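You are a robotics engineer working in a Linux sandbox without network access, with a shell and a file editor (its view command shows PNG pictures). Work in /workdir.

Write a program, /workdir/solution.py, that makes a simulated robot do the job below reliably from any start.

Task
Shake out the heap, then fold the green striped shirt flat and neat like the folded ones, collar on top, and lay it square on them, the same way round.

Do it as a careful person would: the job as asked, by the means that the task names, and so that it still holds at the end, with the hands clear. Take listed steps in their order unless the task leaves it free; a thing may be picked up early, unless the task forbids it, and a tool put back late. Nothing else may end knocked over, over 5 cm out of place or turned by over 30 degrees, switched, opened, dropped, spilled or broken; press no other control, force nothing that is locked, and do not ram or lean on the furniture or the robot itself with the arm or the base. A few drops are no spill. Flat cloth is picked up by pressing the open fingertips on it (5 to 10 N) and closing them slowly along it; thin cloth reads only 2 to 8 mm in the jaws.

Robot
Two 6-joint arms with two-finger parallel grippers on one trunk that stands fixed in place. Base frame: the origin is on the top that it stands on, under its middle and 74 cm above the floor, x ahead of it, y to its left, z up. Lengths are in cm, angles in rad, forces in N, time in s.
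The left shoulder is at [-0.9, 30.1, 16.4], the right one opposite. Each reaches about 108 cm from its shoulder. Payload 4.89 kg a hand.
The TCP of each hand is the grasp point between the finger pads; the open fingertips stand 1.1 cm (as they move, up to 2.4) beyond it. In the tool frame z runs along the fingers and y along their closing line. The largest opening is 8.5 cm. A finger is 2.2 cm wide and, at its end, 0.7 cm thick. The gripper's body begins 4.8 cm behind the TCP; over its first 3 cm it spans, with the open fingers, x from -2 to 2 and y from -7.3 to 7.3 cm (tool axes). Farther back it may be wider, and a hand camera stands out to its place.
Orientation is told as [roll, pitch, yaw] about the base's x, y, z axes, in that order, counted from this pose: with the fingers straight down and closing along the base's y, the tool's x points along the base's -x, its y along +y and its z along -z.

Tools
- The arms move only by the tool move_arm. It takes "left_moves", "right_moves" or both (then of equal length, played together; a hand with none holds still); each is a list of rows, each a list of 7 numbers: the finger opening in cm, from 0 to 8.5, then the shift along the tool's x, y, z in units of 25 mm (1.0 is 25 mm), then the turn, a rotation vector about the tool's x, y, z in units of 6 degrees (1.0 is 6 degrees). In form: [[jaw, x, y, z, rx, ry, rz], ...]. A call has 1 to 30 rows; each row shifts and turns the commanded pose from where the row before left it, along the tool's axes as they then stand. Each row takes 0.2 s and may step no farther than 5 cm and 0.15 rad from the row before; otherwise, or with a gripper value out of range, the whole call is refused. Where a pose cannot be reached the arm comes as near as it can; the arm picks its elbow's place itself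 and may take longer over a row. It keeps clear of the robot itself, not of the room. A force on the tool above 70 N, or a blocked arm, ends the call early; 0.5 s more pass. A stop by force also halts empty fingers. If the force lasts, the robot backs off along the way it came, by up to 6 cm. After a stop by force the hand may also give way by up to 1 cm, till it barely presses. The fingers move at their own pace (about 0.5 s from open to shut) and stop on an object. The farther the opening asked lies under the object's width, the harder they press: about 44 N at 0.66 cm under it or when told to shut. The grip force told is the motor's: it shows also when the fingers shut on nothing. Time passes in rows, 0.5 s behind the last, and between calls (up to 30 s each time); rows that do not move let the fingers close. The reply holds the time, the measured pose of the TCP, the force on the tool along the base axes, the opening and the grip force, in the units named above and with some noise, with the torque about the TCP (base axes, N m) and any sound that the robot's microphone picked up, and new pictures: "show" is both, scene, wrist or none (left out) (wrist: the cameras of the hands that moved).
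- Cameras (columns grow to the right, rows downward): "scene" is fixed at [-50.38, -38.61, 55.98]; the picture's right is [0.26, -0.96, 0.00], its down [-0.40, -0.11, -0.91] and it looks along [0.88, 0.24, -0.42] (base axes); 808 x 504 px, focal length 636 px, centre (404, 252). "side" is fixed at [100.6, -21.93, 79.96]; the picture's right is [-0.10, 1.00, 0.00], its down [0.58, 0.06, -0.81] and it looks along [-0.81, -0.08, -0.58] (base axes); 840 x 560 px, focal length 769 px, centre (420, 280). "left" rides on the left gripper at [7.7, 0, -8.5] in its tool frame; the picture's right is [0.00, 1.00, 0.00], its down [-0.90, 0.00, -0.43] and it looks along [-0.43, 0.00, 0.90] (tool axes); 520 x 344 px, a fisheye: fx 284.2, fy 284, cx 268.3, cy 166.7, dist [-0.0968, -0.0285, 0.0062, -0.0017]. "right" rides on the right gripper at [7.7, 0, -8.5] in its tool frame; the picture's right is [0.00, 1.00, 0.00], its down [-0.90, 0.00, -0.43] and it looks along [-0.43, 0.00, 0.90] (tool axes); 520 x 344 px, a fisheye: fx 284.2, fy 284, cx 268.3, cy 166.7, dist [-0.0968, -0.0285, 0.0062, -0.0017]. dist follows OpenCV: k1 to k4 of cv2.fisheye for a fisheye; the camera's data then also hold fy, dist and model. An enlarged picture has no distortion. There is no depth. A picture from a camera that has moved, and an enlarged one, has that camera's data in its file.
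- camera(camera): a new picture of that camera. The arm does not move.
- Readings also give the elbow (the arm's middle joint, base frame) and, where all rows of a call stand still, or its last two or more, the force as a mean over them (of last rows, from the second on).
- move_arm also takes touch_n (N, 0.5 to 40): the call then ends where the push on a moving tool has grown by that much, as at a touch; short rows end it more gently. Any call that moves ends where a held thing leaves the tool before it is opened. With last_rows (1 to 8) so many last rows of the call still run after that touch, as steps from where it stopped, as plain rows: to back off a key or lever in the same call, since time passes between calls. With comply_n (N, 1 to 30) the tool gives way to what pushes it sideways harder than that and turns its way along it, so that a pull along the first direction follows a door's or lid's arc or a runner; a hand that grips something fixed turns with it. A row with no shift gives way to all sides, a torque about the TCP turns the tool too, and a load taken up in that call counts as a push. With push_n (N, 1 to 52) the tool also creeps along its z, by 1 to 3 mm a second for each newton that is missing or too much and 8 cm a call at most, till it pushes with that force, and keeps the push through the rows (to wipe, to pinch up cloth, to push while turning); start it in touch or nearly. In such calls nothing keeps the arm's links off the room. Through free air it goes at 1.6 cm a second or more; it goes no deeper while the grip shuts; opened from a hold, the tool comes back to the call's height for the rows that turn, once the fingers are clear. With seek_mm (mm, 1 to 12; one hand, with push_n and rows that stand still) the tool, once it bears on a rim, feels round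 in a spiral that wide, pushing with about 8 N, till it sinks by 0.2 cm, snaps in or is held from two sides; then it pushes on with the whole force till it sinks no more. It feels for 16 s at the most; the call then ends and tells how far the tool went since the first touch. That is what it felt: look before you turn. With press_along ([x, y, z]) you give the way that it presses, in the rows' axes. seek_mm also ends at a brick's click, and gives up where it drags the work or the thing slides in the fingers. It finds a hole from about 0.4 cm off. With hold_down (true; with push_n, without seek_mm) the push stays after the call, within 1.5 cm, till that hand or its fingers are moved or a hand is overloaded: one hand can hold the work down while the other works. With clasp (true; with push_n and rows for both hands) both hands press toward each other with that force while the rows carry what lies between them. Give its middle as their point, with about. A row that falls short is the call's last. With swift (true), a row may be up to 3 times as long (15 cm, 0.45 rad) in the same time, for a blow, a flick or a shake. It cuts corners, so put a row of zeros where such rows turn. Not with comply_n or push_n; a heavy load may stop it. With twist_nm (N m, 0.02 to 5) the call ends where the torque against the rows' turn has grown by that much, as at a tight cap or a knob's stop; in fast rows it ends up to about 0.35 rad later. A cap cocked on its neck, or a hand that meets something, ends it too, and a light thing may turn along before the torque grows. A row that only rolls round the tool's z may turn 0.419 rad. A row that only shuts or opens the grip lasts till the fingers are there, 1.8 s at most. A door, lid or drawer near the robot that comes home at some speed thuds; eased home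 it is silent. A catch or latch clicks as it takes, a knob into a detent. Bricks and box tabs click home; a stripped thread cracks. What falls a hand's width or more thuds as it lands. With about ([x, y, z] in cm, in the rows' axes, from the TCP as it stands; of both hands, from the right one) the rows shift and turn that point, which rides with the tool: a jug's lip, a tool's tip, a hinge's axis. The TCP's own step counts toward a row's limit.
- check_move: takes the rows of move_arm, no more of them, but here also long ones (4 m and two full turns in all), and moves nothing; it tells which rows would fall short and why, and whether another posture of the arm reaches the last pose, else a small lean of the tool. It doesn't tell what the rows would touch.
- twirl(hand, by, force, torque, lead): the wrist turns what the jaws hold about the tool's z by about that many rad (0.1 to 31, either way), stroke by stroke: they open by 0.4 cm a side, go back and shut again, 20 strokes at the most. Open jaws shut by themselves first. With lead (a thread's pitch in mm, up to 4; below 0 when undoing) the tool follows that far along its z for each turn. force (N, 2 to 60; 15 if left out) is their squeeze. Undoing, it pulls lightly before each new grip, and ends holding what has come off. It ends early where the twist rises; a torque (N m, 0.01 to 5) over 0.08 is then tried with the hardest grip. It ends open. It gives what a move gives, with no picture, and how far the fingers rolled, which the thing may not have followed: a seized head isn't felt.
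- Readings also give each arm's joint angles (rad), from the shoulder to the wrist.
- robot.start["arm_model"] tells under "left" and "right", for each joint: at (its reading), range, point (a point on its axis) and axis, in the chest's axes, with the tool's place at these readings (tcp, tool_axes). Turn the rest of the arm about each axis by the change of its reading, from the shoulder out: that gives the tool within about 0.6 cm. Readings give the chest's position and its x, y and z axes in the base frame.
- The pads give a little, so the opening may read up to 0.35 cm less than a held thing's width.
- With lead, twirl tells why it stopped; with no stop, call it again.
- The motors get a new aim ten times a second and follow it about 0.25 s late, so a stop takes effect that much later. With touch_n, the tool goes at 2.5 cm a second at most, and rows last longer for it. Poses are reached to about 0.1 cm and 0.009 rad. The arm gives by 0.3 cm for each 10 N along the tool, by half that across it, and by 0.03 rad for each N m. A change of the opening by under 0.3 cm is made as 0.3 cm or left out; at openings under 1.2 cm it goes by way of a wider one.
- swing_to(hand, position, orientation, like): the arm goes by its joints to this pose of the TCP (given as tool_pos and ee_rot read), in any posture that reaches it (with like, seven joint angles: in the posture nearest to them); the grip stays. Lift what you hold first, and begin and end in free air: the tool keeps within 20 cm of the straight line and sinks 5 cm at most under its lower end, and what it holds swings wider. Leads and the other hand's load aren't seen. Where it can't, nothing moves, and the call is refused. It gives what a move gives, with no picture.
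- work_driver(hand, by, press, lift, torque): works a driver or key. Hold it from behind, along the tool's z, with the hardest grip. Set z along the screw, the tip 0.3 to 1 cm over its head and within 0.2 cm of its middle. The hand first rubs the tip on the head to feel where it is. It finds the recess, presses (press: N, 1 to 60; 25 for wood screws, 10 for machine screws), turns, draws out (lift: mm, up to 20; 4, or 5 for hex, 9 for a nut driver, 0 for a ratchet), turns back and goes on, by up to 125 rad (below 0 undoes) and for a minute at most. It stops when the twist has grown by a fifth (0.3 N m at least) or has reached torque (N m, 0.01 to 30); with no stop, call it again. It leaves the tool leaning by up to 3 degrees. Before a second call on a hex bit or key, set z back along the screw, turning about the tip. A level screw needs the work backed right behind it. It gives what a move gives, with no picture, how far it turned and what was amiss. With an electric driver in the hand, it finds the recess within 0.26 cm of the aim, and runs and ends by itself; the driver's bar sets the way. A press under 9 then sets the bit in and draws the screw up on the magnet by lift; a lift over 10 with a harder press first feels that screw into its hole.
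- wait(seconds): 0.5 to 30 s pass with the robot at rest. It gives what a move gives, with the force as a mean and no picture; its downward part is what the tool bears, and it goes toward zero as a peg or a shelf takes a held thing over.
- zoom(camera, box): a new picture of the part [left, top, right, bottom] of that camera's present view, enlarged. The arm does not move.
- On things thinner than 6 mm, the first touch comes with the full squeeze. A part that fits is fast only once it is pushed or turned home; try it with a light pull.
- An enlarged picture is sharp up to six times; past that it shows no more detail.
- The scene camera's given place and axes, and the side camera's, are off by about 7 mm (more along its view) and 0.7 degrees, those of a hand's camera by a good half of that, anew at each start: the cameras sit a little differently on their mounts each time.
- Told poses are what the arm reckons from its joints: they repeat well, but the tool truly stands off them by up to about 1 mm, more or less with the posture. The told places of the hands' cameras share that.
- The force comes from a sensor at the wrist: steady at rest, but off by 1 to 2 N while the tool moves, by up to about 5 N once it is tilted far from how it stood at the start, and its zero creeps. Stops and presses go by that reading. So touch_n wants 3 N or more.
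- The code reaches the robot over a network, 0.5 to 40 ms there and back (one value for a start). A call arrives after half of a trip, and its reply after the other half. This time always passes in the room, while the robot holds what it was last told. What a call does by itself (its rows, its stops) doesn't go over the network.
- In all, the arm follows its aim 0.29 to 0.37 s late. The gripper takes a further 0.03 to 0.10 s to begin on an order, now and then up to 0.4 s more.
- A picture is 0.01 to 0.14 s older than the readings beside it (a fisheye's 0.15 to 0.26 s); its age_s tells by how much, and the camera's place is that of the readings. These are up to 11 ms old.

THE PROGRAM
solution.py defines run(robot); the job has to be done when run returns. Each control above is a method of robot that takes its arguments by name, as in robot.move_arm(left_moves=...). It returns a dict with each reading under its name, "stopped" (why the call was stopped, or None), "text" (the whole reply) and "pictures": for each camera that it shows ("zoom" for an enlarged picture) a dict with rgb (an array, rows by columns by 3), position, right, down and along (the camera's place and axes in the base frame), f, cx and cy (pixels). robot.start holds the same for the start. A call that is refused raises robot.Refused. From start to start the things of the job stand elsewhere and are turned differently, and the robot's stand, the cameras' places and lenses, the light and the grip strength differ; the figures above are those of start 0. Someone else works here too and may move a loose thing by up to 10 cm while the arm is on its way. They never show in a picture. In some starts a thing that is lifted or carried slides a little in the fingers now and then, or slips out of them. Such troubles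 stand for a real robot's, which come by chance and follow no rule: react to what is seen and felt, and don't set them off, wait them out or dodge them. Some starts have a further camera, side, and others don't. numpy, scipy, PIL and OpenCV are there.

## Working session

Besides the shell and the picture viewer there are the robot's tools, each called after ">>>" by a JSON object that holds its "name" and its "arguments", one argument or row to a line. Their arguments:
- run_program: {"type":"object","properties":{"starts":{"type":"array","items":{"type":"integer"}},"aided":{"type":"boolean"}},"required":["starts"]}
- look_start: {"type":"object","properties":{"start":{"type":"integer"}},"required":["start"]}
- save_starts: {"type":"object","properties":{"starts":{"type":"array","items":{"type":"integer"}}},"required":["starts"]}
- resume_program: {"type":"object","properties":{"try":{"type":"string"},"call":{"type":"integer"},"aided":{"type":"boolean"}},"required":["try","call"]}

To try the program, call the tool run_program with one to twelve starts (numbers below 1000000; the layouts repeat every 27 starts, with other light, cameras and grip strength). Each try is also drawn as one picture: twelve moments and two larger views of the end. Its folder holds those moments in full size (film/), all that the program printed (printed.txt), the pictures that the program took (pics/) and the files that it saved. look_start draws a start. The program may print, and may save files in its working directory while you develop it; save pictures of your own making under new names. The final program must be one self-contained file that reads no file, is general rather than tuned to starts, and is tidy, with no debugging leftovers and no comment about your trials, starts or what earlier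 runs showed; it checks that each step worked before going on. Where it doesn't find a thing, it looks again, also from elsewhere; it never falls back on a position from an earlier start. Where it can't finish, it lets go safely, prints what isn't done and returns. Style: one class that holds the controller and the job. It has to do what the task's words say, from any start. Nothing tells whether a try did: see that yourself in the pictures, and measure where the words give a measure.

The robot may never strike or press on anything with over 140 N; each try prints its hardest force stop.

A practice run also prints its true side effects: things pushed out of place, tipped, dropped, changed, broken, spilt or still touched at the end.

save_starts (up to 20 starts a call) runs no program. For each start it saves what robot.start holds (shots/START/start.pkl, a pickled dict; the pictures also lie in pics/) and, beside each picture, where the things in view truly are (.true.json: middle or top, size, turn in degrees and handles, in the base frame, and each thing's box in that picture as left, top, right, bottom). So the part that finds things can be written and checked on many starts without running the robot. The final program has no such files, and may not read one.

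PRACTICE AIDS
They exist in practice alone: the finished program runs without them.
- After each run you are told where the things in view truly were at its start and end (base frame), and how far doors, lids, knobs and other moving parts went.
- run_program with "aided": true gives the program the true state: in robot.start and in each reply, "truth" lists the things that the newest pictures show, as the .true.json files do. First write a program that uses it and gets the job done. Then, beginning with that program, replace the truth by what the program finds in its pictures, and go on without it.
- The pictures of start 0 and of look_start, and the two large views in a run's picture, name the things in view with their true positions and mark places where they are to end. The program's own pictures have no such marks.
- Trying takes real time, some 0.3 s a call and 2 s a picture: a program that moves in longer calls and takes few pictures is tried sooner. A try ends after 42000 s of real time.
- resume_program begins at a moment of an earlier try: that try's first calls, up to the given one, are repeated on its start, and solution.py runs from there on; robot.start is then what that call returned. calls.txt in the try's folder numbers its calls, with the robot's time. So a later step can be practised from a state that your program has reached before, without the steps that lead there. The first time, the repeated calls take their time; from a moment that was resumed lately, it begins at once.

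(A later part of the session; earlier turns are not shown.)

```bash
cd /workdir; cat -n src/d_job.py | sed -n 260,700p
```

```text
   260	                found.append((misfit[i] + 0.5 * sum(plan.cost for plan in plans), plans[-1]))
   261	        return min(found, key=lambda f: f[0], default=(0, None))[1]
   262	
   263	    # Seeing
   264	
   265	    def viewpoint(self, points, z):
   266	        """The hand and the posture for a view of these points that neither arm nor fingers hide.
   267	
   268	        For a camera whose mount is not measured yet, a posture with the hand turned round comes first.
   269	        """
   270	        middle, best = (points.min(0) + points.max(0)) / 2, (np.inf,)
   271	        offsets = np.vstack([np.zeros(2), 14 * heading(np.arange(6) * np.pi / 3)])
   272	        eyes = np.repeat([at(middle + offset, height) for offset in offsets for height in (58, 48)], 12, 0)
   273	        aim = Rotation.from_rotvec(np.cross(-UP, unit(at(middle, z) - eyes))).as_matrix()
   274	        R = aim @ tool_axes(np.arange(len(eyes)) * np.pi / 6, 0.26)
   275	        index, steps = np.arange(len(eyes))[:, None], np.arange(2, 11)
   276	        turns = index - index % 12 + (index + steps) % 12
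   277	        sight = np.stack(np.broadcast_arrays(eyes[:, None], at(points, z)), -2)
   278	        x, y, depth = np.einsum("npi,nij->jnp", unit(sight[..., 1, :] - sight[..., 0, :]), R)
   279	        pitch = np.arctan2(-x, depth)
   280	        unseen = excess(-0.1 - pitch) + excess(pitch - np.where(np.abs(y) < 0.22, 0.9, 0.6))
   281	        for hand, idle in (HANDS, HANDS[::-1]):
   282	            q, gap = inverse(hand, eyes - R @ CAMERA, R)
   283	            room, links = self.room(hand, q)
   284	            parks, parked = self.parks(idle)
   285	            own = np.minimum(capsule_gap(sight[:, :, None], np.zeros(1), links[:, None, :6], RADII[:6]),
   286	                             capsule_gap(sight[:, :, None], np.zeros(1), POST, POST_RADII))
   287	            other = capsule_gap(sight[:, None, :, None], np.zeros(1), parked[:, None], RADII)
   288	            cost = (BARRED * (np.minimum(gap, room) < 1) + 12 * unseen.sum(1) + 0.4 * np.clip(2 - own, 0, 6).sum(1)
   289	                    + 0.1 * np.linalg.norm(eyes[:, :2] - middle, axis=1) + 0.25 * np.abs(q - self.joints(hand)).max(1))
   290	            cost = (cost[:, None] + BARRED * (mutual_gap(links[:, None], parked) < 2)
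   291	                    + 0.4 * np.clip(4 - other, 0, 8).sum(2) + 0.2 * np.abs(parks - self.joints(idle)).max(1))
   292	            second = cost[turns] + 5 * (1 + np.cos(steps * np.pi / 6))[:, None]
   293	            total = cost + 0.3 * np.minimum(second.min(1), 30) * (self.tilt[hand] is None)
   294	            i, j = np.unravel_index(total.argmin(), total.shape)
   295	            if total[i, j] < best[0]:
   296	                views = [turns[i, second[i, :, j].argmin()], i] if self.tilt[hand] is None else [i]
   297	                best = total[i, j], hand, [{hand: q[n], idle: parks[j]} for n in views if cost[n, j] < BARRED]
   298	        return best[1:] if best[0] < BARRED else self.viewpoint(points + 0.2 * (MIDDLE - middle), z)
   299	
   300	    def look(self, points, z=0.0):
   301	        """A picture of these points from above, corrected for the way its camera sits on the mount."""
   302	        (hand, postures), pictures = self.viewpoint(points, z), []
   303	        for posture in postures:
   304	            self.travel(posture, dict.fromkeys(HANDS, 8.5))
   305	            pictures.append(self.picture(hand))
   306	        if len(pictures) == 2:
   307	            self.tilt[hand] = mount_error(pictures, at(points.mean(0) + grid(-26, 26, -26, 26, 0.4), z).reshape(-1, 3))
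   308	        return pictures[-1] if self.tilt[hand] is None else tilted(pictures[-1], self.tilt[hand])
   309	
   310	    def picture(self, hand):
   311	        return self.robot.camera(camera=hand)["pictures"][hand]
   312	
   313	    def lookouts(self):
   314	        """Places spread over the table, from which to look for a thing that is missing."""
   315	        frame, half = self.table
   316	        return sorted(place(frame, half * [(0, 0), (0.5, 0.5), (0.5, -0.5), (-0.5, 0.5), (-0.5, -0.5)]),
   317	                      key=lambda xy: np.linalg.norm(xy - MIDDLE))
   318	
   319	    def survey(self):
   320	        """Find the table, the pile and roughly the heap."""
   321	        self.travel({hand: inverse(hand, SURVEY * MIRROR[hand], tool_axes(np.pi / 2, 0.44))[0] for hand in HANDS})
   322	        pictures = [self.picture(hand) for hand in HANDS]
   323	        views = [top_view(picture, MIDDLE, 90, 0, 1.0) for picture in pictures]
   324	        self.table = wall_on_left(views, *fit_table(views))
   325	        frame, score = max((match(top_view(p, vec(25, 0), 55, PILE_TOP, 0.5), PACKAGE) for p in pictures),
   326	                           key=lambda found: found[1])
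   327	        self.pile = frame
   328	        if score < 0.75:
   329	            self.find_pile()
   330	        heaps = [view.points.mean(0) for view in map(self.shirt_in, pictures) if view]
   331	        self.outline = ring(np.mean(heaps, 0) if heaps else MIDDLE, 15)
   332	
   333	    def find_pile(self, shirt=None):
   334	        """Measure the pile from above, leaving out the frame of a shirt that lies near it."""
   335	        for spot in [self.pile[0], *self.lookouts()]:
   336	            for _ in range(2):
   337	                view = top_view(self.look(ring(spot, 15), PILE_TOP), spot, 36, PILE_TOP)
   338	                if shirt:
   339	                    keep_only(view, view.mask & (outside(shirt, vec(12, 20), seen_at(view, 1.0)) > 0))
   340	                frame, score = match(view, PACKAGE)
   341	                if score > 0.72 and np.linalg.norm(frame[0] - spot) < 6:
   342	                    self.pile = frame
   343	                    return
   344	                if score < 0.55:
   345	                    break
   346	                spot = frame[0]
   347	        raise RuntimeError("the pile is not to be found")
   348	
   349	    def shirt_in(self, picture):
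   350	        """The top view of the shirt alone, or None if the picture does not show it."""
   351	        centre = MIDDLE
   352	        for half, cell in ((70, 0.5), (36, CELL)):
   353	            view = top_view(picture, centre, half, 0.5, cell)
   354	            pile = np.minimum(*(outside(self.pile, FOLDED, xy) for xy in (view.xy, seen_at(view, PILE_TOP))))
   355	            pieces = blobs(keep_only(view, view.mask & (pile > 1.5) & (outside(*self.table, view.xy) < 12)), 50)
   356	            if not pieces:
   357	                return None
   358	            points = keep_only(view, pieces[0]).points
   359	            centre = (points.min(0) + points.max(0)) / 2
   360	        return view
   361	
   362	    def find_shirt(self):
   363	        """The top view of the shirt from straight above it, or None if it is nowhere on the table."""
   364	        for outline in [self.outline] + [ring(spot, 25) for spot in self.lookouts()]:
   365	            for _ in range(3):
   366	                picture = self.look(outline)
   367	                frame, score = match(top_view(picture, self.pile[0], 28, PILE_TOP, 0.5), PACKAGE)
   368	                if score > 0.75 and 2.5 < np.linalg.norm(frame[0] - self.pile[0]) < 13:
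   369	                    self.pile = frame
   370	                view = self.shirt_in(picture)
   371	                if view is None:
   372	                    break
   373	                self.outline = view.points[(view.points @ heading(np.arange(8) * np.pi / 4).T).argmax(0)]
   374	                if np.abs(self.outline.min(0) + self.outline.max(0) - outline.min(0) - outline.max(0)).max() < 18:
   375	                    return view
   376	                outline = self.outline
   377	        return None
   378	
   379	    # Handling cloth
   380	
   381	    def descend(self, plan, jaw, rise):
   382	        """Bring the fingertips down to this far above the plan's grips; False if something stops them much higher."""
   383	        ways = plan.ways
   384	        self.travel({**plan.park, **{hand: way.q[0] for hand, way in ways.items()}}, dict.fromkeys(ways, jaw))
   385	        self.rest = {hand: self.state[f"{hand}_contact_force"][2] for hand in ways}
   386	        goals = {hand: way.p[1] + (rise + 1.1 * abs(way.R[1][2, 0])) * UP + (tip_reach(0) - tip_reach(jaw)) * way.R[1][:, 2]
   387	                 for hand, way in ways.items()}
   388	        self.follow({hand: ([goals[hand]], [way.R[1]]) for hand, way in ways.items()}, touch_n=10)
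   389	        return all(np.linalg.norm(self.pose(hand)[0] - goals[hand]) < 2.2 for hand in ways)
   390	
   391	    def pinch(self, plan):
   392	        """Press the open fingertips on the cloth and close them along it; True if every hand has enough of it."""
   393	        style, ways = plan.track.style, plan.ways
   394	        jaw, push = style.jaw + 0.8 * min(self.misses, 2), style.push + min(self.misses, 2)
   395	        if not self.descend(plan, jaw, 0.6):
   396	            return False
   397	        for _ in range(5):
   398	            self.send({hand: [[jaw, 0, 0, 0, 0, 0, 0]] * 4 for hand in ways}, push_n=push)
   399	            if all(self.state[f"{hand}_contact_force"][2] - self.rest[hand] > 0.55 * push for hand in ways):
   400	                break
   401	        openings, rows = [*np.arange(jaw - 0.8, 1.0, -0.8), 0, 0], {}
   402	        for hand in ways:
   403	            # Where the jaws close along the line between the hands, the inner finger stays in its place.
   404	            p, R = self.pose(hand)
   405	            inward = np.cos(style.closing) * R[:, 1] @ unit(plan.track.points[0].mean(0) - at(p, plan.track.points[0, 0, 2]))
   406	            aside = inward * (jaw / 2 - 0.3) / 2.5 / (len(openings) - 1)
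   407	            rows[hand] = [[float(opening), 0.12 * (-1) ** k, float(aside * (k > 0)), -0.01, 0, 0, 0]
   408	                          for k, opening in enumerate(openings)]
   409	        self.send(rows)
   410	        return all(self.holds(hand) and (self.thickness(hand) > style.thin or self.misses > 1) for hand in ways)
   411	
   412	    def carry(self, plan, keys, **options):
   413	        """Take the hands through keys of a plan. Returns the keys that are left if a hand loses the cloth."""
   414	        keys, holding = list(keys), [hand for hand in plan.ways if self.holds(hand)]
   415	        while keys:
   416	            if self.follow({hand: (way.p[keys], way.R[keys]) for hand, way in plan.ways.items()}, **options):
   417	                return []
   418	            away = sum(np.linalg.norm(way.p[keys] - self.pose(hand)[0], axis=1) for hand, way in plan.ways.items())
   419	            keys = keys[away.argmin() + 1:]
   420	            if not all(map(self.holds, holding)):
   421	                break
   422	        return keys
   423	
   424	    def let_go(self, plan, key=-1):
   425	        """Open the fingers, draw them out of the cloth and go to a key of the plan."""
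   426	        ways, jaws = {}, {}
   427	        for hand, way in plan.ways.items():
   428	            p, R = self.pose(hand)
   429	            ways[hand] = [p - back * R[:, 2] for back in (0.3, 0.6, 0.9, 3)] + [way.p[key]], [R] * 4 + [way.R[key]]
   430	            jaws[hand] = min(8.5, max(2.5, self.state[f"{hand}_width"] + 1.8))
   431	        self.follow(ways, 3.5, jaws=jaws)
   432	
   433	    def take(self, plan):
   434	        """Pinch the cloth and bring it to where it hangs; False, with empty hands, if that fails."""
   435	        self.misses += 1 if not self.pinch(plan) else -self.misses
   436	        if self.misses:
   437	            self.let_go(plan, 0)
   438	            return False
   439	        keys = range(2, plan.track.hang + 1)
   440	        left = self.carry(plan, keys, step=4.8)
   441	        if all(map(self.holds, plan.ways)):
   442	            return True
   443	        if plan.track.style in (HALVE, DRAPE):
   444	            self.carry(plan, range(keys.stop - len(left) - 1, 1, -1))
   445	            self.let_go(plan, 0)
   446	        else:
   447	            self.lay(plan, keys.stop - len(left))
   448	        return False
   449	
   450	    def lay(self, plan, first=None):
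   451	        """Lay the cloth down along the rest of the plan and let go."""
   452	        keys = range(first or plan.track.hang + 1, len(plan.track.points) - 1)
   453	        while keys:
   454	            keys = self.carry(plan, keys, step=plan.track.style.speed)
   455	        self.last, self.outline = plan.track.style, place(plan.frame, plan.track.style.outline)
   456	        self.let_go(plan)
   457	
   458	    def release(self):
   459	        """Lower what the hands still hold, open them and raise them."""
   460	        def shift(hands, rise, **options):
   461	            self.follow({hand: ([self.pose(hand)[0] + rise * UP], [self.pose(hand)[1]]) for hand in hands}, **options)
   462	
   463	        holding = list(filter(self.holds, HANDS))
   464	        if holding:
   465	            with contextlib.suppress(RuntimeError, self.robot.Refused):
   466	                shift(holding, min(0, PILE_TOP + 7 - min(self.pose(hand)[0][2] for hand in holding)), touch_n=10)
   467	        low = [hand for hand in HANDS if hand in holding or self.pose(hand)[0][2] < 13]
   468	        if low:
   469	            with contextlib.suppress(RuntimeError, self.robot.Refused):
   470	                shift(low, 0, jaws=dict.fromkeys(low, 4.0))
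   471	                shift(low, 8)
   472	
   473	    # The job
   474	
   475	    def drag(self, view, grips):
   476	        """Slide the shirt with one hand to where these two grips are easy to reach; False if there is no way to."""
   477	        core = view.xy.reshape(-1, 2)[ndimage.distance_transform_edt(view.mask).argmax()]
   478	        shifts = grid(-24, 25, -24, 25, 3.0).reshape(-1, 1, 2)
   479	        frames = core + shifts, np.broadcast_to(vec(1, 0), shifts.shape)
   480	        misfit = (0.3 * excess(3 - self.clearance(self.outline + shifts)).sum(1) + 0.04 * np.linalg.norm(shifts[:, 0], axis=1)
   481	                  + 0.3 * excess(8 - self.clearance(core + shifts * np.linspace(0, 1, 5)[:, None])).sum(1)
   482	                  + 0.15 * np.abs(shifts[:, 0] @ unit(grips[1] - grips[0])))
   483	        floor = 1.0 + self.ground(core, -3.5)
   484	        plan = self.best_place(frames, misfit, effort(grips + shifts), lambda frame: [
   485	            pinch_track(SHAKE, grips + frame[0] - core),
   486	            hand_track(DRAG, core[None], floor, [at([core], floor + 1.5), at([frame[0]], 2.5), at([frame[0]], 1.5)],
   487	                       [0.0] * 3, np.zeros(2))])
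   488	        if not plan or np.linalg.norm(plan.frame[0] - core) < 4:
   489	            return False
   490	        if self.take(plan):
   491	            self.lay(plan)
   492	        return True
   493	
   494	    def shake(self, grips, floor, safe, widest, front_up=False):
   495	        """Lift the shirt by two points, stretch and shake it and lay it down; False if there is no way to.
   496	
   497	        The hands part to the safe span, and on to the widest one unless the cloth gets taut before. With front_up, the
   498	        first grip ends on the left.
   499	        """
   500	        def track(frame, span):
   501	            ends = place(frame, [(12, span / 2), (12, -span / 2)])
   502	            ends = ends if front_up or effort(grips, ends) < effort(grips, ends[::-1]) else ends[::-1]
   503	            return lay_track(SHAKE, grips, floor, ends, frame[1], slack=max(0.1, span - safe))
   504	
   505	        if not self.plan(pinch_track(SHAKE, grips, floor)):
   506	            return False
   507	        hem = 12 - SHAKE.laid[self.shaken]
   508	        body = [(u, v, 2, 0.6) for u in np.linspace(hem + 7, 12, 3) for v in (4, 11)]
   509	        rim = [(hem + 1, v, 3, 1.2) for v in (3, 10, 16)] + [(hem + 7, 17, 1, 0.6), (hem - 3, 15, 0, 0.2)]
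   510	        frames, misfit = self.places(body + rim + [(12, 16, 4.5, 1), (0, 17, 0, 0.3)])
   511	        ends, corners = (place(frames, [(u, v), (u, -v)]) for u, v in ((12, 0.4 * widest), (hem + 2, 14)))
   512	        guess = np.minimum(effort(grips, ends), effort(grips, ends[:, ::-1]) + BARRED * front_up) + effort(corners)
   513	        plan = self.best_place(frames, misfit, guess, lambda frame: [
   514	            *(pinch_track(SPREAD, place(frame, [(hem + u, 14), (hem + u, -14)])) for u in (6, 1)), track(frame, widest)])
   515	        if plan and self.take(plan):
   516	            taut = plan.track.hang + 1
   517	            self.follow({hand: (way.p[[taut]], way.R[[taut]]) for hand, way in plan.ways.items()}, touch_n=4)
   518	            span = np.linalg.norm(np.subtract(*(p + tip_reach(0) * R[:, 2] for p, R in map(self.pose, HANDS))))
   519	            if span < widest - 1:
   520	                layers = {hand: way.layer[None] for hand, way in plan.ways.items()}
   521	                narrower = self.plan_with(track(plan.frame, max(safe, span - 1.5)), layers)
   522	                if narrower:
   523	                    plan.track, plan.ways, taut = narrower.track, narrower.ways, narrower.track.hang + 1
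   524	                self.carry(plan, [taut])
   525	            self.carry(plan, taut + np.array([1, 0, 1, 0, 0]), step=14, turn=0.42, swift=True)
   526	            self.shaken, self.vain_shakes = True, self.vain_shakes + 1
   527	            self.lay(plan, taut + 1)
   528	        return bool(plan)
   529	
   530	    def shake_by(self, view, tips, front_up):
   531	        """Shake the shirt by these tips, or first drag it to where they are handy; False if there is no way to."""
   532	        grips = inside_tips(view.points, tips, SHAKE.inset + 0.5 * min(self.misses, 2))
   533	        apart = np.linalg.norm(grips[1] - grips[0])
   534	        easy = self.plan(pinch_track(SHAKE, grips))
   535	        if not self.shaken and self.last is not DRAG and (not easy or easy.cost > AWKWARD) and self.drag(view, grips):
   536	            return True
   537	        widest = max(SHAKE.span, apart)
   538	        safe = min(widest, apart * (0.5 + 0.5 * np.sqrt(max(1, AREA / area(view)))))
   539	        return self.shake(grips, 0.3 + self.ground(grips, -3.5), safe, widest, front_up)
   540	
   541	    def shake_out(self, view, frame):
   542	        """Shake the shirt by its sleeves if its frame is known, else by two tips; False if there is no way to."""
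   543	        pairs = [(sleeve_tips(view, frame), True)] if frame else []
   544	        pairs += [(tips, False) for tips in farthest_tips(view.points)]
   545	        first = (self.vain_shakes + self.misses // 2) % 4
   546	        return (any(self.shake_by(view, *pair) for pair in pairs[first:] + pairs[:first])
   547	                or self.last is not DRAG and any(self.drag(view, tips) for tips, _ in pairs[:3]))
   548	
   549	    def spread(self, view, hem):
   550	        """Lift the shirt by the corners of its hem and lay it out face up; False if there is no way to."""
   551	        uv, sides = local(hem, view.points), (SPREAD.side, -SPREAD.side)
   552	        grips = place(hem, [(uv[np.abs(uv[:, 1] - v) < 1.5, 0].min(initial=3) + SPREAD.inset, v) for v in sides])
   553	        ends = np.array([(SPREAD.inset - LENGTH / 2, v) for v in sides])[::face(view, hem)]
   554	        middle = np.array([(HALF_FOLD - LENGTH / 2, s * HALVE.side) for s in (1, -1)])
   555	        body = [(u, *rest) for u in np.linspace(-21, 21, 7) for rest in ((3.5, 1, 1), (10, 1.5, 1.2), (15.5, 0.5, 0.5))]
   556	        frames, misfit = self.places(body + [(-21, 14, 1, 0.6), (12, 23, 0, 0.15), (26, 8, 0, 0.15)])
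   557	        guess = effort(grips, place(frames, ends)) + effort(place(frames, middle))
   558	        plan = self.best_place(frames, misfit, guess, lambda frame: [
   559	            pinch_track(HALVE, place(frame, middle)), lay_track(SPREAD, grips, 0.3, place(frame, ends), -frame[1])])
   560	        if plan and self.take(plan):
   561	            self.spreads += 1
   562	            self.lay(plan)
   563	        return bool(plan)
   564	
   565	    def halve(self, view, flat):
   566	        """Lift the shirt across its middle and lay it down doubled, collar on top; False if there is no way to."""
   567	        grips = place(flat, [(extent(view, flat)[1, 0] / 2, s * HALVE.side) for s in (1, -1)])
   568	        ends = np.array([(HALVE.inset - FOLDED[0], s * HALVE.side) for s in (1, -1)])
   569	        body = [(u, *rest) for u in (-11, -4, 3, 10) for rest in ((3.5, 1, 1), (10, 1.5, 1.2), (15.5, 0.5, 1))]
   570	        frames, misfit = self.places(body + [(2, 22, 0, 0.3), (17, 10, 0, 0.3)])
   571	        misfit += 0.01 * np.linalg.norm(place(frames, ends) - grips, axis=-1).sum(-1)
   572	        for side in self.drape_sides():
   573	            held = place(frames, DRAPE.grips * (1, side))
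   574	            guess = effort(grips, place(frames, ends)) + effort(held, self.drape_ends(side))
   575	            plan = self.best_place(frames, misfit, guess, lambda frame: [
   576	                self.drape_track(frame, side), lay_track(HALVE, grips, 0.3, place(frame, ends), -frame[1])])
   577	            if plan:
   578	                if self.take(plan):
   579	                    self.lay(plan)
   580	                return True
   581	        return False
   582	
   583	    def drape_ends(self, side):
   584	        return place(self.pile, (DRAPE.grips + (0.5, -DRAPE.inset)) * (1, side))
   585	
   586	    def drape_track(self, frame, side):
   587	        return lay_track(DRAPE, place(frame, DRAPE.grips * (1, side)), 0.5, self.drape_ends(side),
   588	                         side * left_of(self.pile[1]), PILE_TOP + 0.3, bulge=10 * (self.pile[0][0] < 0))
   589	
   590	    def drape_sides(self):
   591	        """The sides of the pile on which the hands can end, the easier first."""
   592	        plans = {side: self.plan(self.drape_track((MIDDLE + (15, 0), self.pile[1]), side)) for side in (1, -1)}
   593	        return sorted(plans, key=lambda side: plans[side].cost if plans[side] else BARRED)
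   594	
   595	    def drape(self, view, halved):
   596	        """Lift the doubled shirt along one side and drape it on the pile in three; False if there is no way to."""
   597	        frame = place(halved, (extent(view, halved)[:, 0].mean(), 0)), halved[1]
   598	        self.find_pile(frame)
   599	        plan = min(filter(None, (self.plan(self.drape_track(frame, side)) for side in (1, -1))),
   600	                   key=lambda plan: plan.cost, default=None)
   601	        if plan and self.take(plan):
   602	            plan.frame = self.pile
   603	            self.lay(plan)
   604	            self.pat()
   605	        return bool(plan)
   606	
   607	    def pat(self):
   608	        """Press the corners of the folded shirt flat, or the nearest spots on its sides that a hand gets to."""
   609	        for u, v in PAT.corners:
   610	            spots = place(self.pile, [[(share * u, v)] for share in (1, 0.6, 0.25)])
   611	            plans = (self.plan(pinch_track(PAT, spot, PILE_TOP + 0.9)) for spot in spots)
   612	            plan = next((plan for plan in plans if plan and plan.cost < 2 * AWKWARD), None)
   613	            if plan:
   614	                self.descend(plan, PAT.jaw, 0)
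   615	                self.carry(plan, [0])
   616	
   617	    def inspect(self):
   618	        """Whether the shirt lies neatly on the pile, and its frame there (None if much of it lies beside the pile)."""
   619	        view = top_view(self.look(ring(self.pile[0], 17), PILE_TOP), self.pile[0], 32, PILE_TOP + THICKNESS)
   620	        pieces = blobs(keep_only(view, view.mask & (outside(*self.table, view.xy) < 3)), 50)
   621	        if not pieces or (outside(self.pile, BOARD, keep_only(view, np.any(pieces, 0)).points) > 2).mean() > 0.25:
   622	            return False, None
   623	        frame, score = match(view, PACKAGE)
   624	        if score < 0.6:
   625	            return False, self.pile
   626	        u, v = local(frame, view.points).T
   627	        flush = (np.ptp(extent(view, self.pile), axis=0) < 2 * FOLDED + 2.3).all()
   628	        square = frame[1] @ self.pile[1] > np.cos(0.14)
   629	        collar_in_middle = abs(np.percentile(v[u > 0], (0.2, 99.8)).mean()) < 1.8
   630	        return score > 0.78 and flush and square and collar_in_middle, frame
   631	
   632	    def lift_off(self, frame):
   633	        """Take the shirt off the pile by one of its sides; False if there is no way to."""
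   634	        for side in (1, -1)[::(-1) ** self.misses]:
   635	            grips = place(frame, (DRAPE.grips - (0, DRAPE.inset)) * (1, side))
   636	            apart = np.linalg.norm(grips[1] - grips[0])
   637	            if self.shake(grips, PILE_TOP + THICKNESS, apart, apart):
   638	                return True
   639	        return False
   640	
   641	    def advance(self, view):
   642	        """Do the next thing that the shirt on the table needs; False if there is no way to."""
   643	        known, again, hopeful = None, False, self.misses < 4
   644	        if self.shaken:
   645	            lenience = 0.015 * np.clip(self.spreads - 1, 0, 6)
   646	            for shape, length, least, act in ((HALVED, 22.3, 0.895, self.drape), (FLAT, LENGTH, 0.86, self.halve)):
   647	                frame, score = match(view, shape)
   648	                if score > 0.7 and abs(np.ptp(extent(view, frame)[:, 0]) - length) < 2.3:
   649	                    known, again = frame, shape is FLAT and self.spreads % 2
   650	                    if hopeful and score > least - lenience and act(view, frame):
   651	                        return True
   652	            hem, score = match(view, HEM)
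   653	            if score > 0.93:
   654	                known, self.vain_shakes = known or hem, 0
   655	                # Laid on its face, the shirt curls its hem under, so it is turned over first.
   656	                if hopeful and face(view, hem) < 0 and self.shake_by(view, sleeve_tips(view, hem), True):
   657	                    return True
   658	                if hopeful and (again or self.last is not SPREAD) and self.spread(view, hem):
   659	                    return True
   660	        return self.shake_out(view, known)
   661	
   662	    def step(self):
   663	        """Look, and do what comes next; True once the job is done."""
   664	        if self.outline is None:
   665	            self.survey()
   666	        if self.last is DRAPE:
   667	            neat, frame = self.inspect()
   668	            self.last = None
   669	            if neat or frame and self.lift_off(frame):
   670	                return neat
   671	        view = self.find_shirt()
   672	        on_pile = not view or outside(self.pile, BOARD, view.points).min() < 1
   673	        if not (view and self.advance(view) or on_pile and self.lift_off(self.pile)):
   674	            raise RuntimeError("the shirt is out of reach")
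   675	        return False
   676	
   677	    def run(self):
   678	        setbacks = []
   679	        for _ in range(ROUNDS):
   680	            try:
   681	                if self.step():
   682	                    print("The shirt lies folded on the pile.")
   683	                    return
   684	            except (RuntimeError, self.robot.Refused) as error:
   685	                setbacks.append(str(error))
   686	                self.release()
   687	            if len(setbacks) > 3 or self.knocks > 1 or self.misses > 7:
   688	                break
   689	        print("Not done:", "the shirt is not neat on the pile" if self.shaken else "the shirt is still a heap", *setbacks, sep="\n")
   690	
   691	
   692	def run(robot):
   693	    ShirtFolder(robot).run()
```

```bash
cd /workdir; awk 'length>120{print FILENAME":"FNR": "length}' src/*.py; cat dev/ed.py; cat dev/log_tail.py; cat dev/v0.py dev/v11.py; nproc; free -g
```

```text
src/b_vision.py:224: 123
src/d_job.py:50: 121
src/d_job.py:93: 124
src/d_job.py:105: 127
src/d_job.py:386: 124
src/d_job.py:405: 125
src/d_job.py:480: 126
src/d_job.py:514: 121
src/d_job.py:689: 132
def sub(path, old, new, count=1):
    s=open(path).read(); assert s.count(old)>=1,(path,old[:60]); open(path,'w').write(s.replace(old,new,count))
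def between(path, a, b, new):
    s=open(path).read(); i=s.index(a); j=s.index(b,i) if b else len(s); open(path,'w').write(s[:i]+new+s[j:])
A,B,C,D=(f'/workdir/src/{n}.py' for n in ('a_geometry','b_vision','c_tracks','d_job')); T='/workdir/dev/log_tail.py'


import json, os, pickle, time, traceback


class Dev(ShirtFolder):
    t0, shots, label = time.time(), 0, 'survey'

    def note(s, tag, full=False):
        l = s.state
        t = next((t for t in l.get('truth') or [] if t['name'].startswith('green')), None)
        hands = [f"{h[0]}:{np.round(s.pose(h)[0], 1)} w={l[h + '_width']} g={l[h + '_grasp_force']:.0f} F={np.round(l[h + '_contact_force']).astype(int)}" for h in HANDS] if full else []
        with open('log.txt', 'a') as f:
            print(f"[{tag}] t={l['time_s']:.0f} r={time.time() - s.t0:.0f}", *hands, f"| own {t['own_corners']} neck {t['neck']} open {t['lies_open']} top {t['top_z']}" if t else '', file=f)

    def follow(s, *a, **k):
        ok = super().follow(*a, **k)
        if not ok: s.note('SHORT ' + str(s.state['stopped'])[:110] + ' ' + str(s.state.get('text'))[-0:0], True)
        return ok

    def picture(s, hand):
        s.eye = hand; s.raw = getattr(s, 'raw', [])[-1:] + [super().picture(hand)]
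        return s.raw[-1]

    def look(s, points, z=0.0):
        s.spot, old = (points.min(0) + points.max(0)) / 2, dict(s.tilt)
        p = super().look(points, z); hand = s.eye
        r = s.robot.zoom(camera=hand, box=[268 - 165, 0, 268 + 165, 330]); s.state['truth'] = r.get('truth'); zoom = r['pictures']['zoom']
        if old[hand] is None: s.note(f"tilt {hand} {None if s.tilt[hand] is None else (1000 * s.tilt[hand]).round(1)}")
        if s.tilt[hand] is not None: zoom = {**zoom, **{k: Rotation.from_rotvec(s.tilt[hand] @ np.array([s.raw[-1]['right'], s.raw[-1]['down']])).apply(zoom[k]) for k in ('right', 'down', 'along')}}
        s.shots += 1; pickle.dump({**zoom, 'fish': p, 'pile': s.pile, 'table': s.table, 'spot': s.spot, 'raw': s.raw if old[hand] is None else None, 'z': z}, open(f'{s.shots:02d}_{s.label}.pkl', 'wb')); s.note('look ' + s.label)
        return p

    def snap(s):
        r = s.robot.camera(camera='side' if 'side' in s.robot.start['pictures'] else 'scene'); s.state['truth'] = r.get('truth')

    def pinch(s, plan):
        s.label = next(k for k, v in globals().items() if v is plan.track.style).lower()
        s.note(f"{s.label} cost {plan.cost:.1f} " + ' '.join(f"{h} sw{np.degrees(w.layer[0]):.0f} " + '/'.join(str(np.degrees(np.arcsin(-w.R[i][:2, 2] @ np.array([left_of(d), d]).T)).round().astype(int)) for i in (1, -2) for d in [heading(plan.track.azimuth[i])]) for h, w in plan.ways.items()))
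        ok = super().pinch(plan); s.note(f'shut {ok}', True); return ok

    def send(s, rows, **k):
        super().send(rows, **k)
        if k.get('push_n') or k.get('touch_n'): s.note('push' if k.get('push_n') else 'touch', True)

    def lay(s, plan, first=None):
        s.snap(); s.note('hang', True)
        if s.label == 'drape' and globals().get('STOPS'):
            first = plan.track.hang + 1
            for k in STOPS:
                s.carry(plan, range(first, plan.track.hang + k + 1), step=DRAPE.speed); first = plan.track.hang + k + 1; s.snap(); s.note(f'key {k}', True)
        super().lay(plan, first); s.snap(); s.note('free')

    def let_go(s, plan, key=-1):
        s.note('laid', True); super().let_go(plan, key)

    def find_pile(s, shirt=None):
        old, s.label = s.label, 'pile'; super().find_pile(shirt); s.label = old
        s.note(f'pile {s.pile[0].round(1)} {np.degrees(bearing(s.pile[1])):.1f}')

    def release(s):
        s.note('RELEASE ' + traceback.format_exc()[-200:].replace('\n', ' '), True); super().release()

    def inspect(s):
        r = super().inspect(); s.note(f'inspect {r[0]} {r[1] and local(s.pile, r[1][0]).round(1)}')
        json.dump(s.state.get('truth'), open(f'truth{s.shots:02d}.json', 'w'))
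        if not r[0] and globals().get('NO_REDO'): return True, r[1]
        if r[0] and getattr(DRAPE, 'redo', 0):
            DRAPE.redo -= 1; return False, r[1]
        return r

    def descend(s, plan, jaw, rise):
        ok = super().descend(plan, jaw, rise)
        if plan.track.style is PAT: s.snap(); s.note(f'patting {local(s.pile, plan.track.points[1])[0].round()} cost {plan.cost:.1f}', True)
        return ok

    def find_shirt(s):
        v = super().find_shirt()
        if s.last and v:
            M = {k: match(v, P) for k, P in (('flat', FLAT), ('halved', HALVED))}; k = max(M, key=lambda k: M[k][1]); uv = local(M[k][0], v.points)
            prof = [np.percentile(uv[np.abs(uv[:, 0] - u) < 1.5, 1], [0, 100]).round(1).tolist() if (np.abs(uv[:, 0] - u) < 1.5).any() else None for u in (3, 23, 35)]
            s.note(f'seen {k} {M["flat"][1]:.2f}/{M["halved"][1]:.2f} area {area(v):.0f} {prof if M[k][1] > .6 else ""} u {np.percentile(uv[:, 0], [.2, 99.8]).round(1)}')
        return v


def run(robot):
    for k, v in VARIANTS.get(int(os.getcwd().split('start')[-1].split('_')[0]), {}).items(): setattr(globals()[k.split('.')[0]], k.split('.')[1], v)
    s = Dev(robot)
    if globals().get('RESUME'):
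        t, p, o = RESUME; s.table = (vec(*t[0]), vec(*t[1])), vec(*t[2]); s.pile = vec(*p[0]), vec(*p[1]); s.outline = ring(vec(*o), 20)
        s.shaken, s.last = True, globals()[RESUME_LAST]
    try: s.run()
    except Exception:
        if 'mock' in os.getcwd(): raise
        print(traceback.format_exc()[-500:])

VARIANTS={}


ROUNDS=10
VARIANTS={}
2
               total        used        free      shared  buff/cache   available
Mem:               3           0           3           0           0           3
Swap:              0           0           0
```

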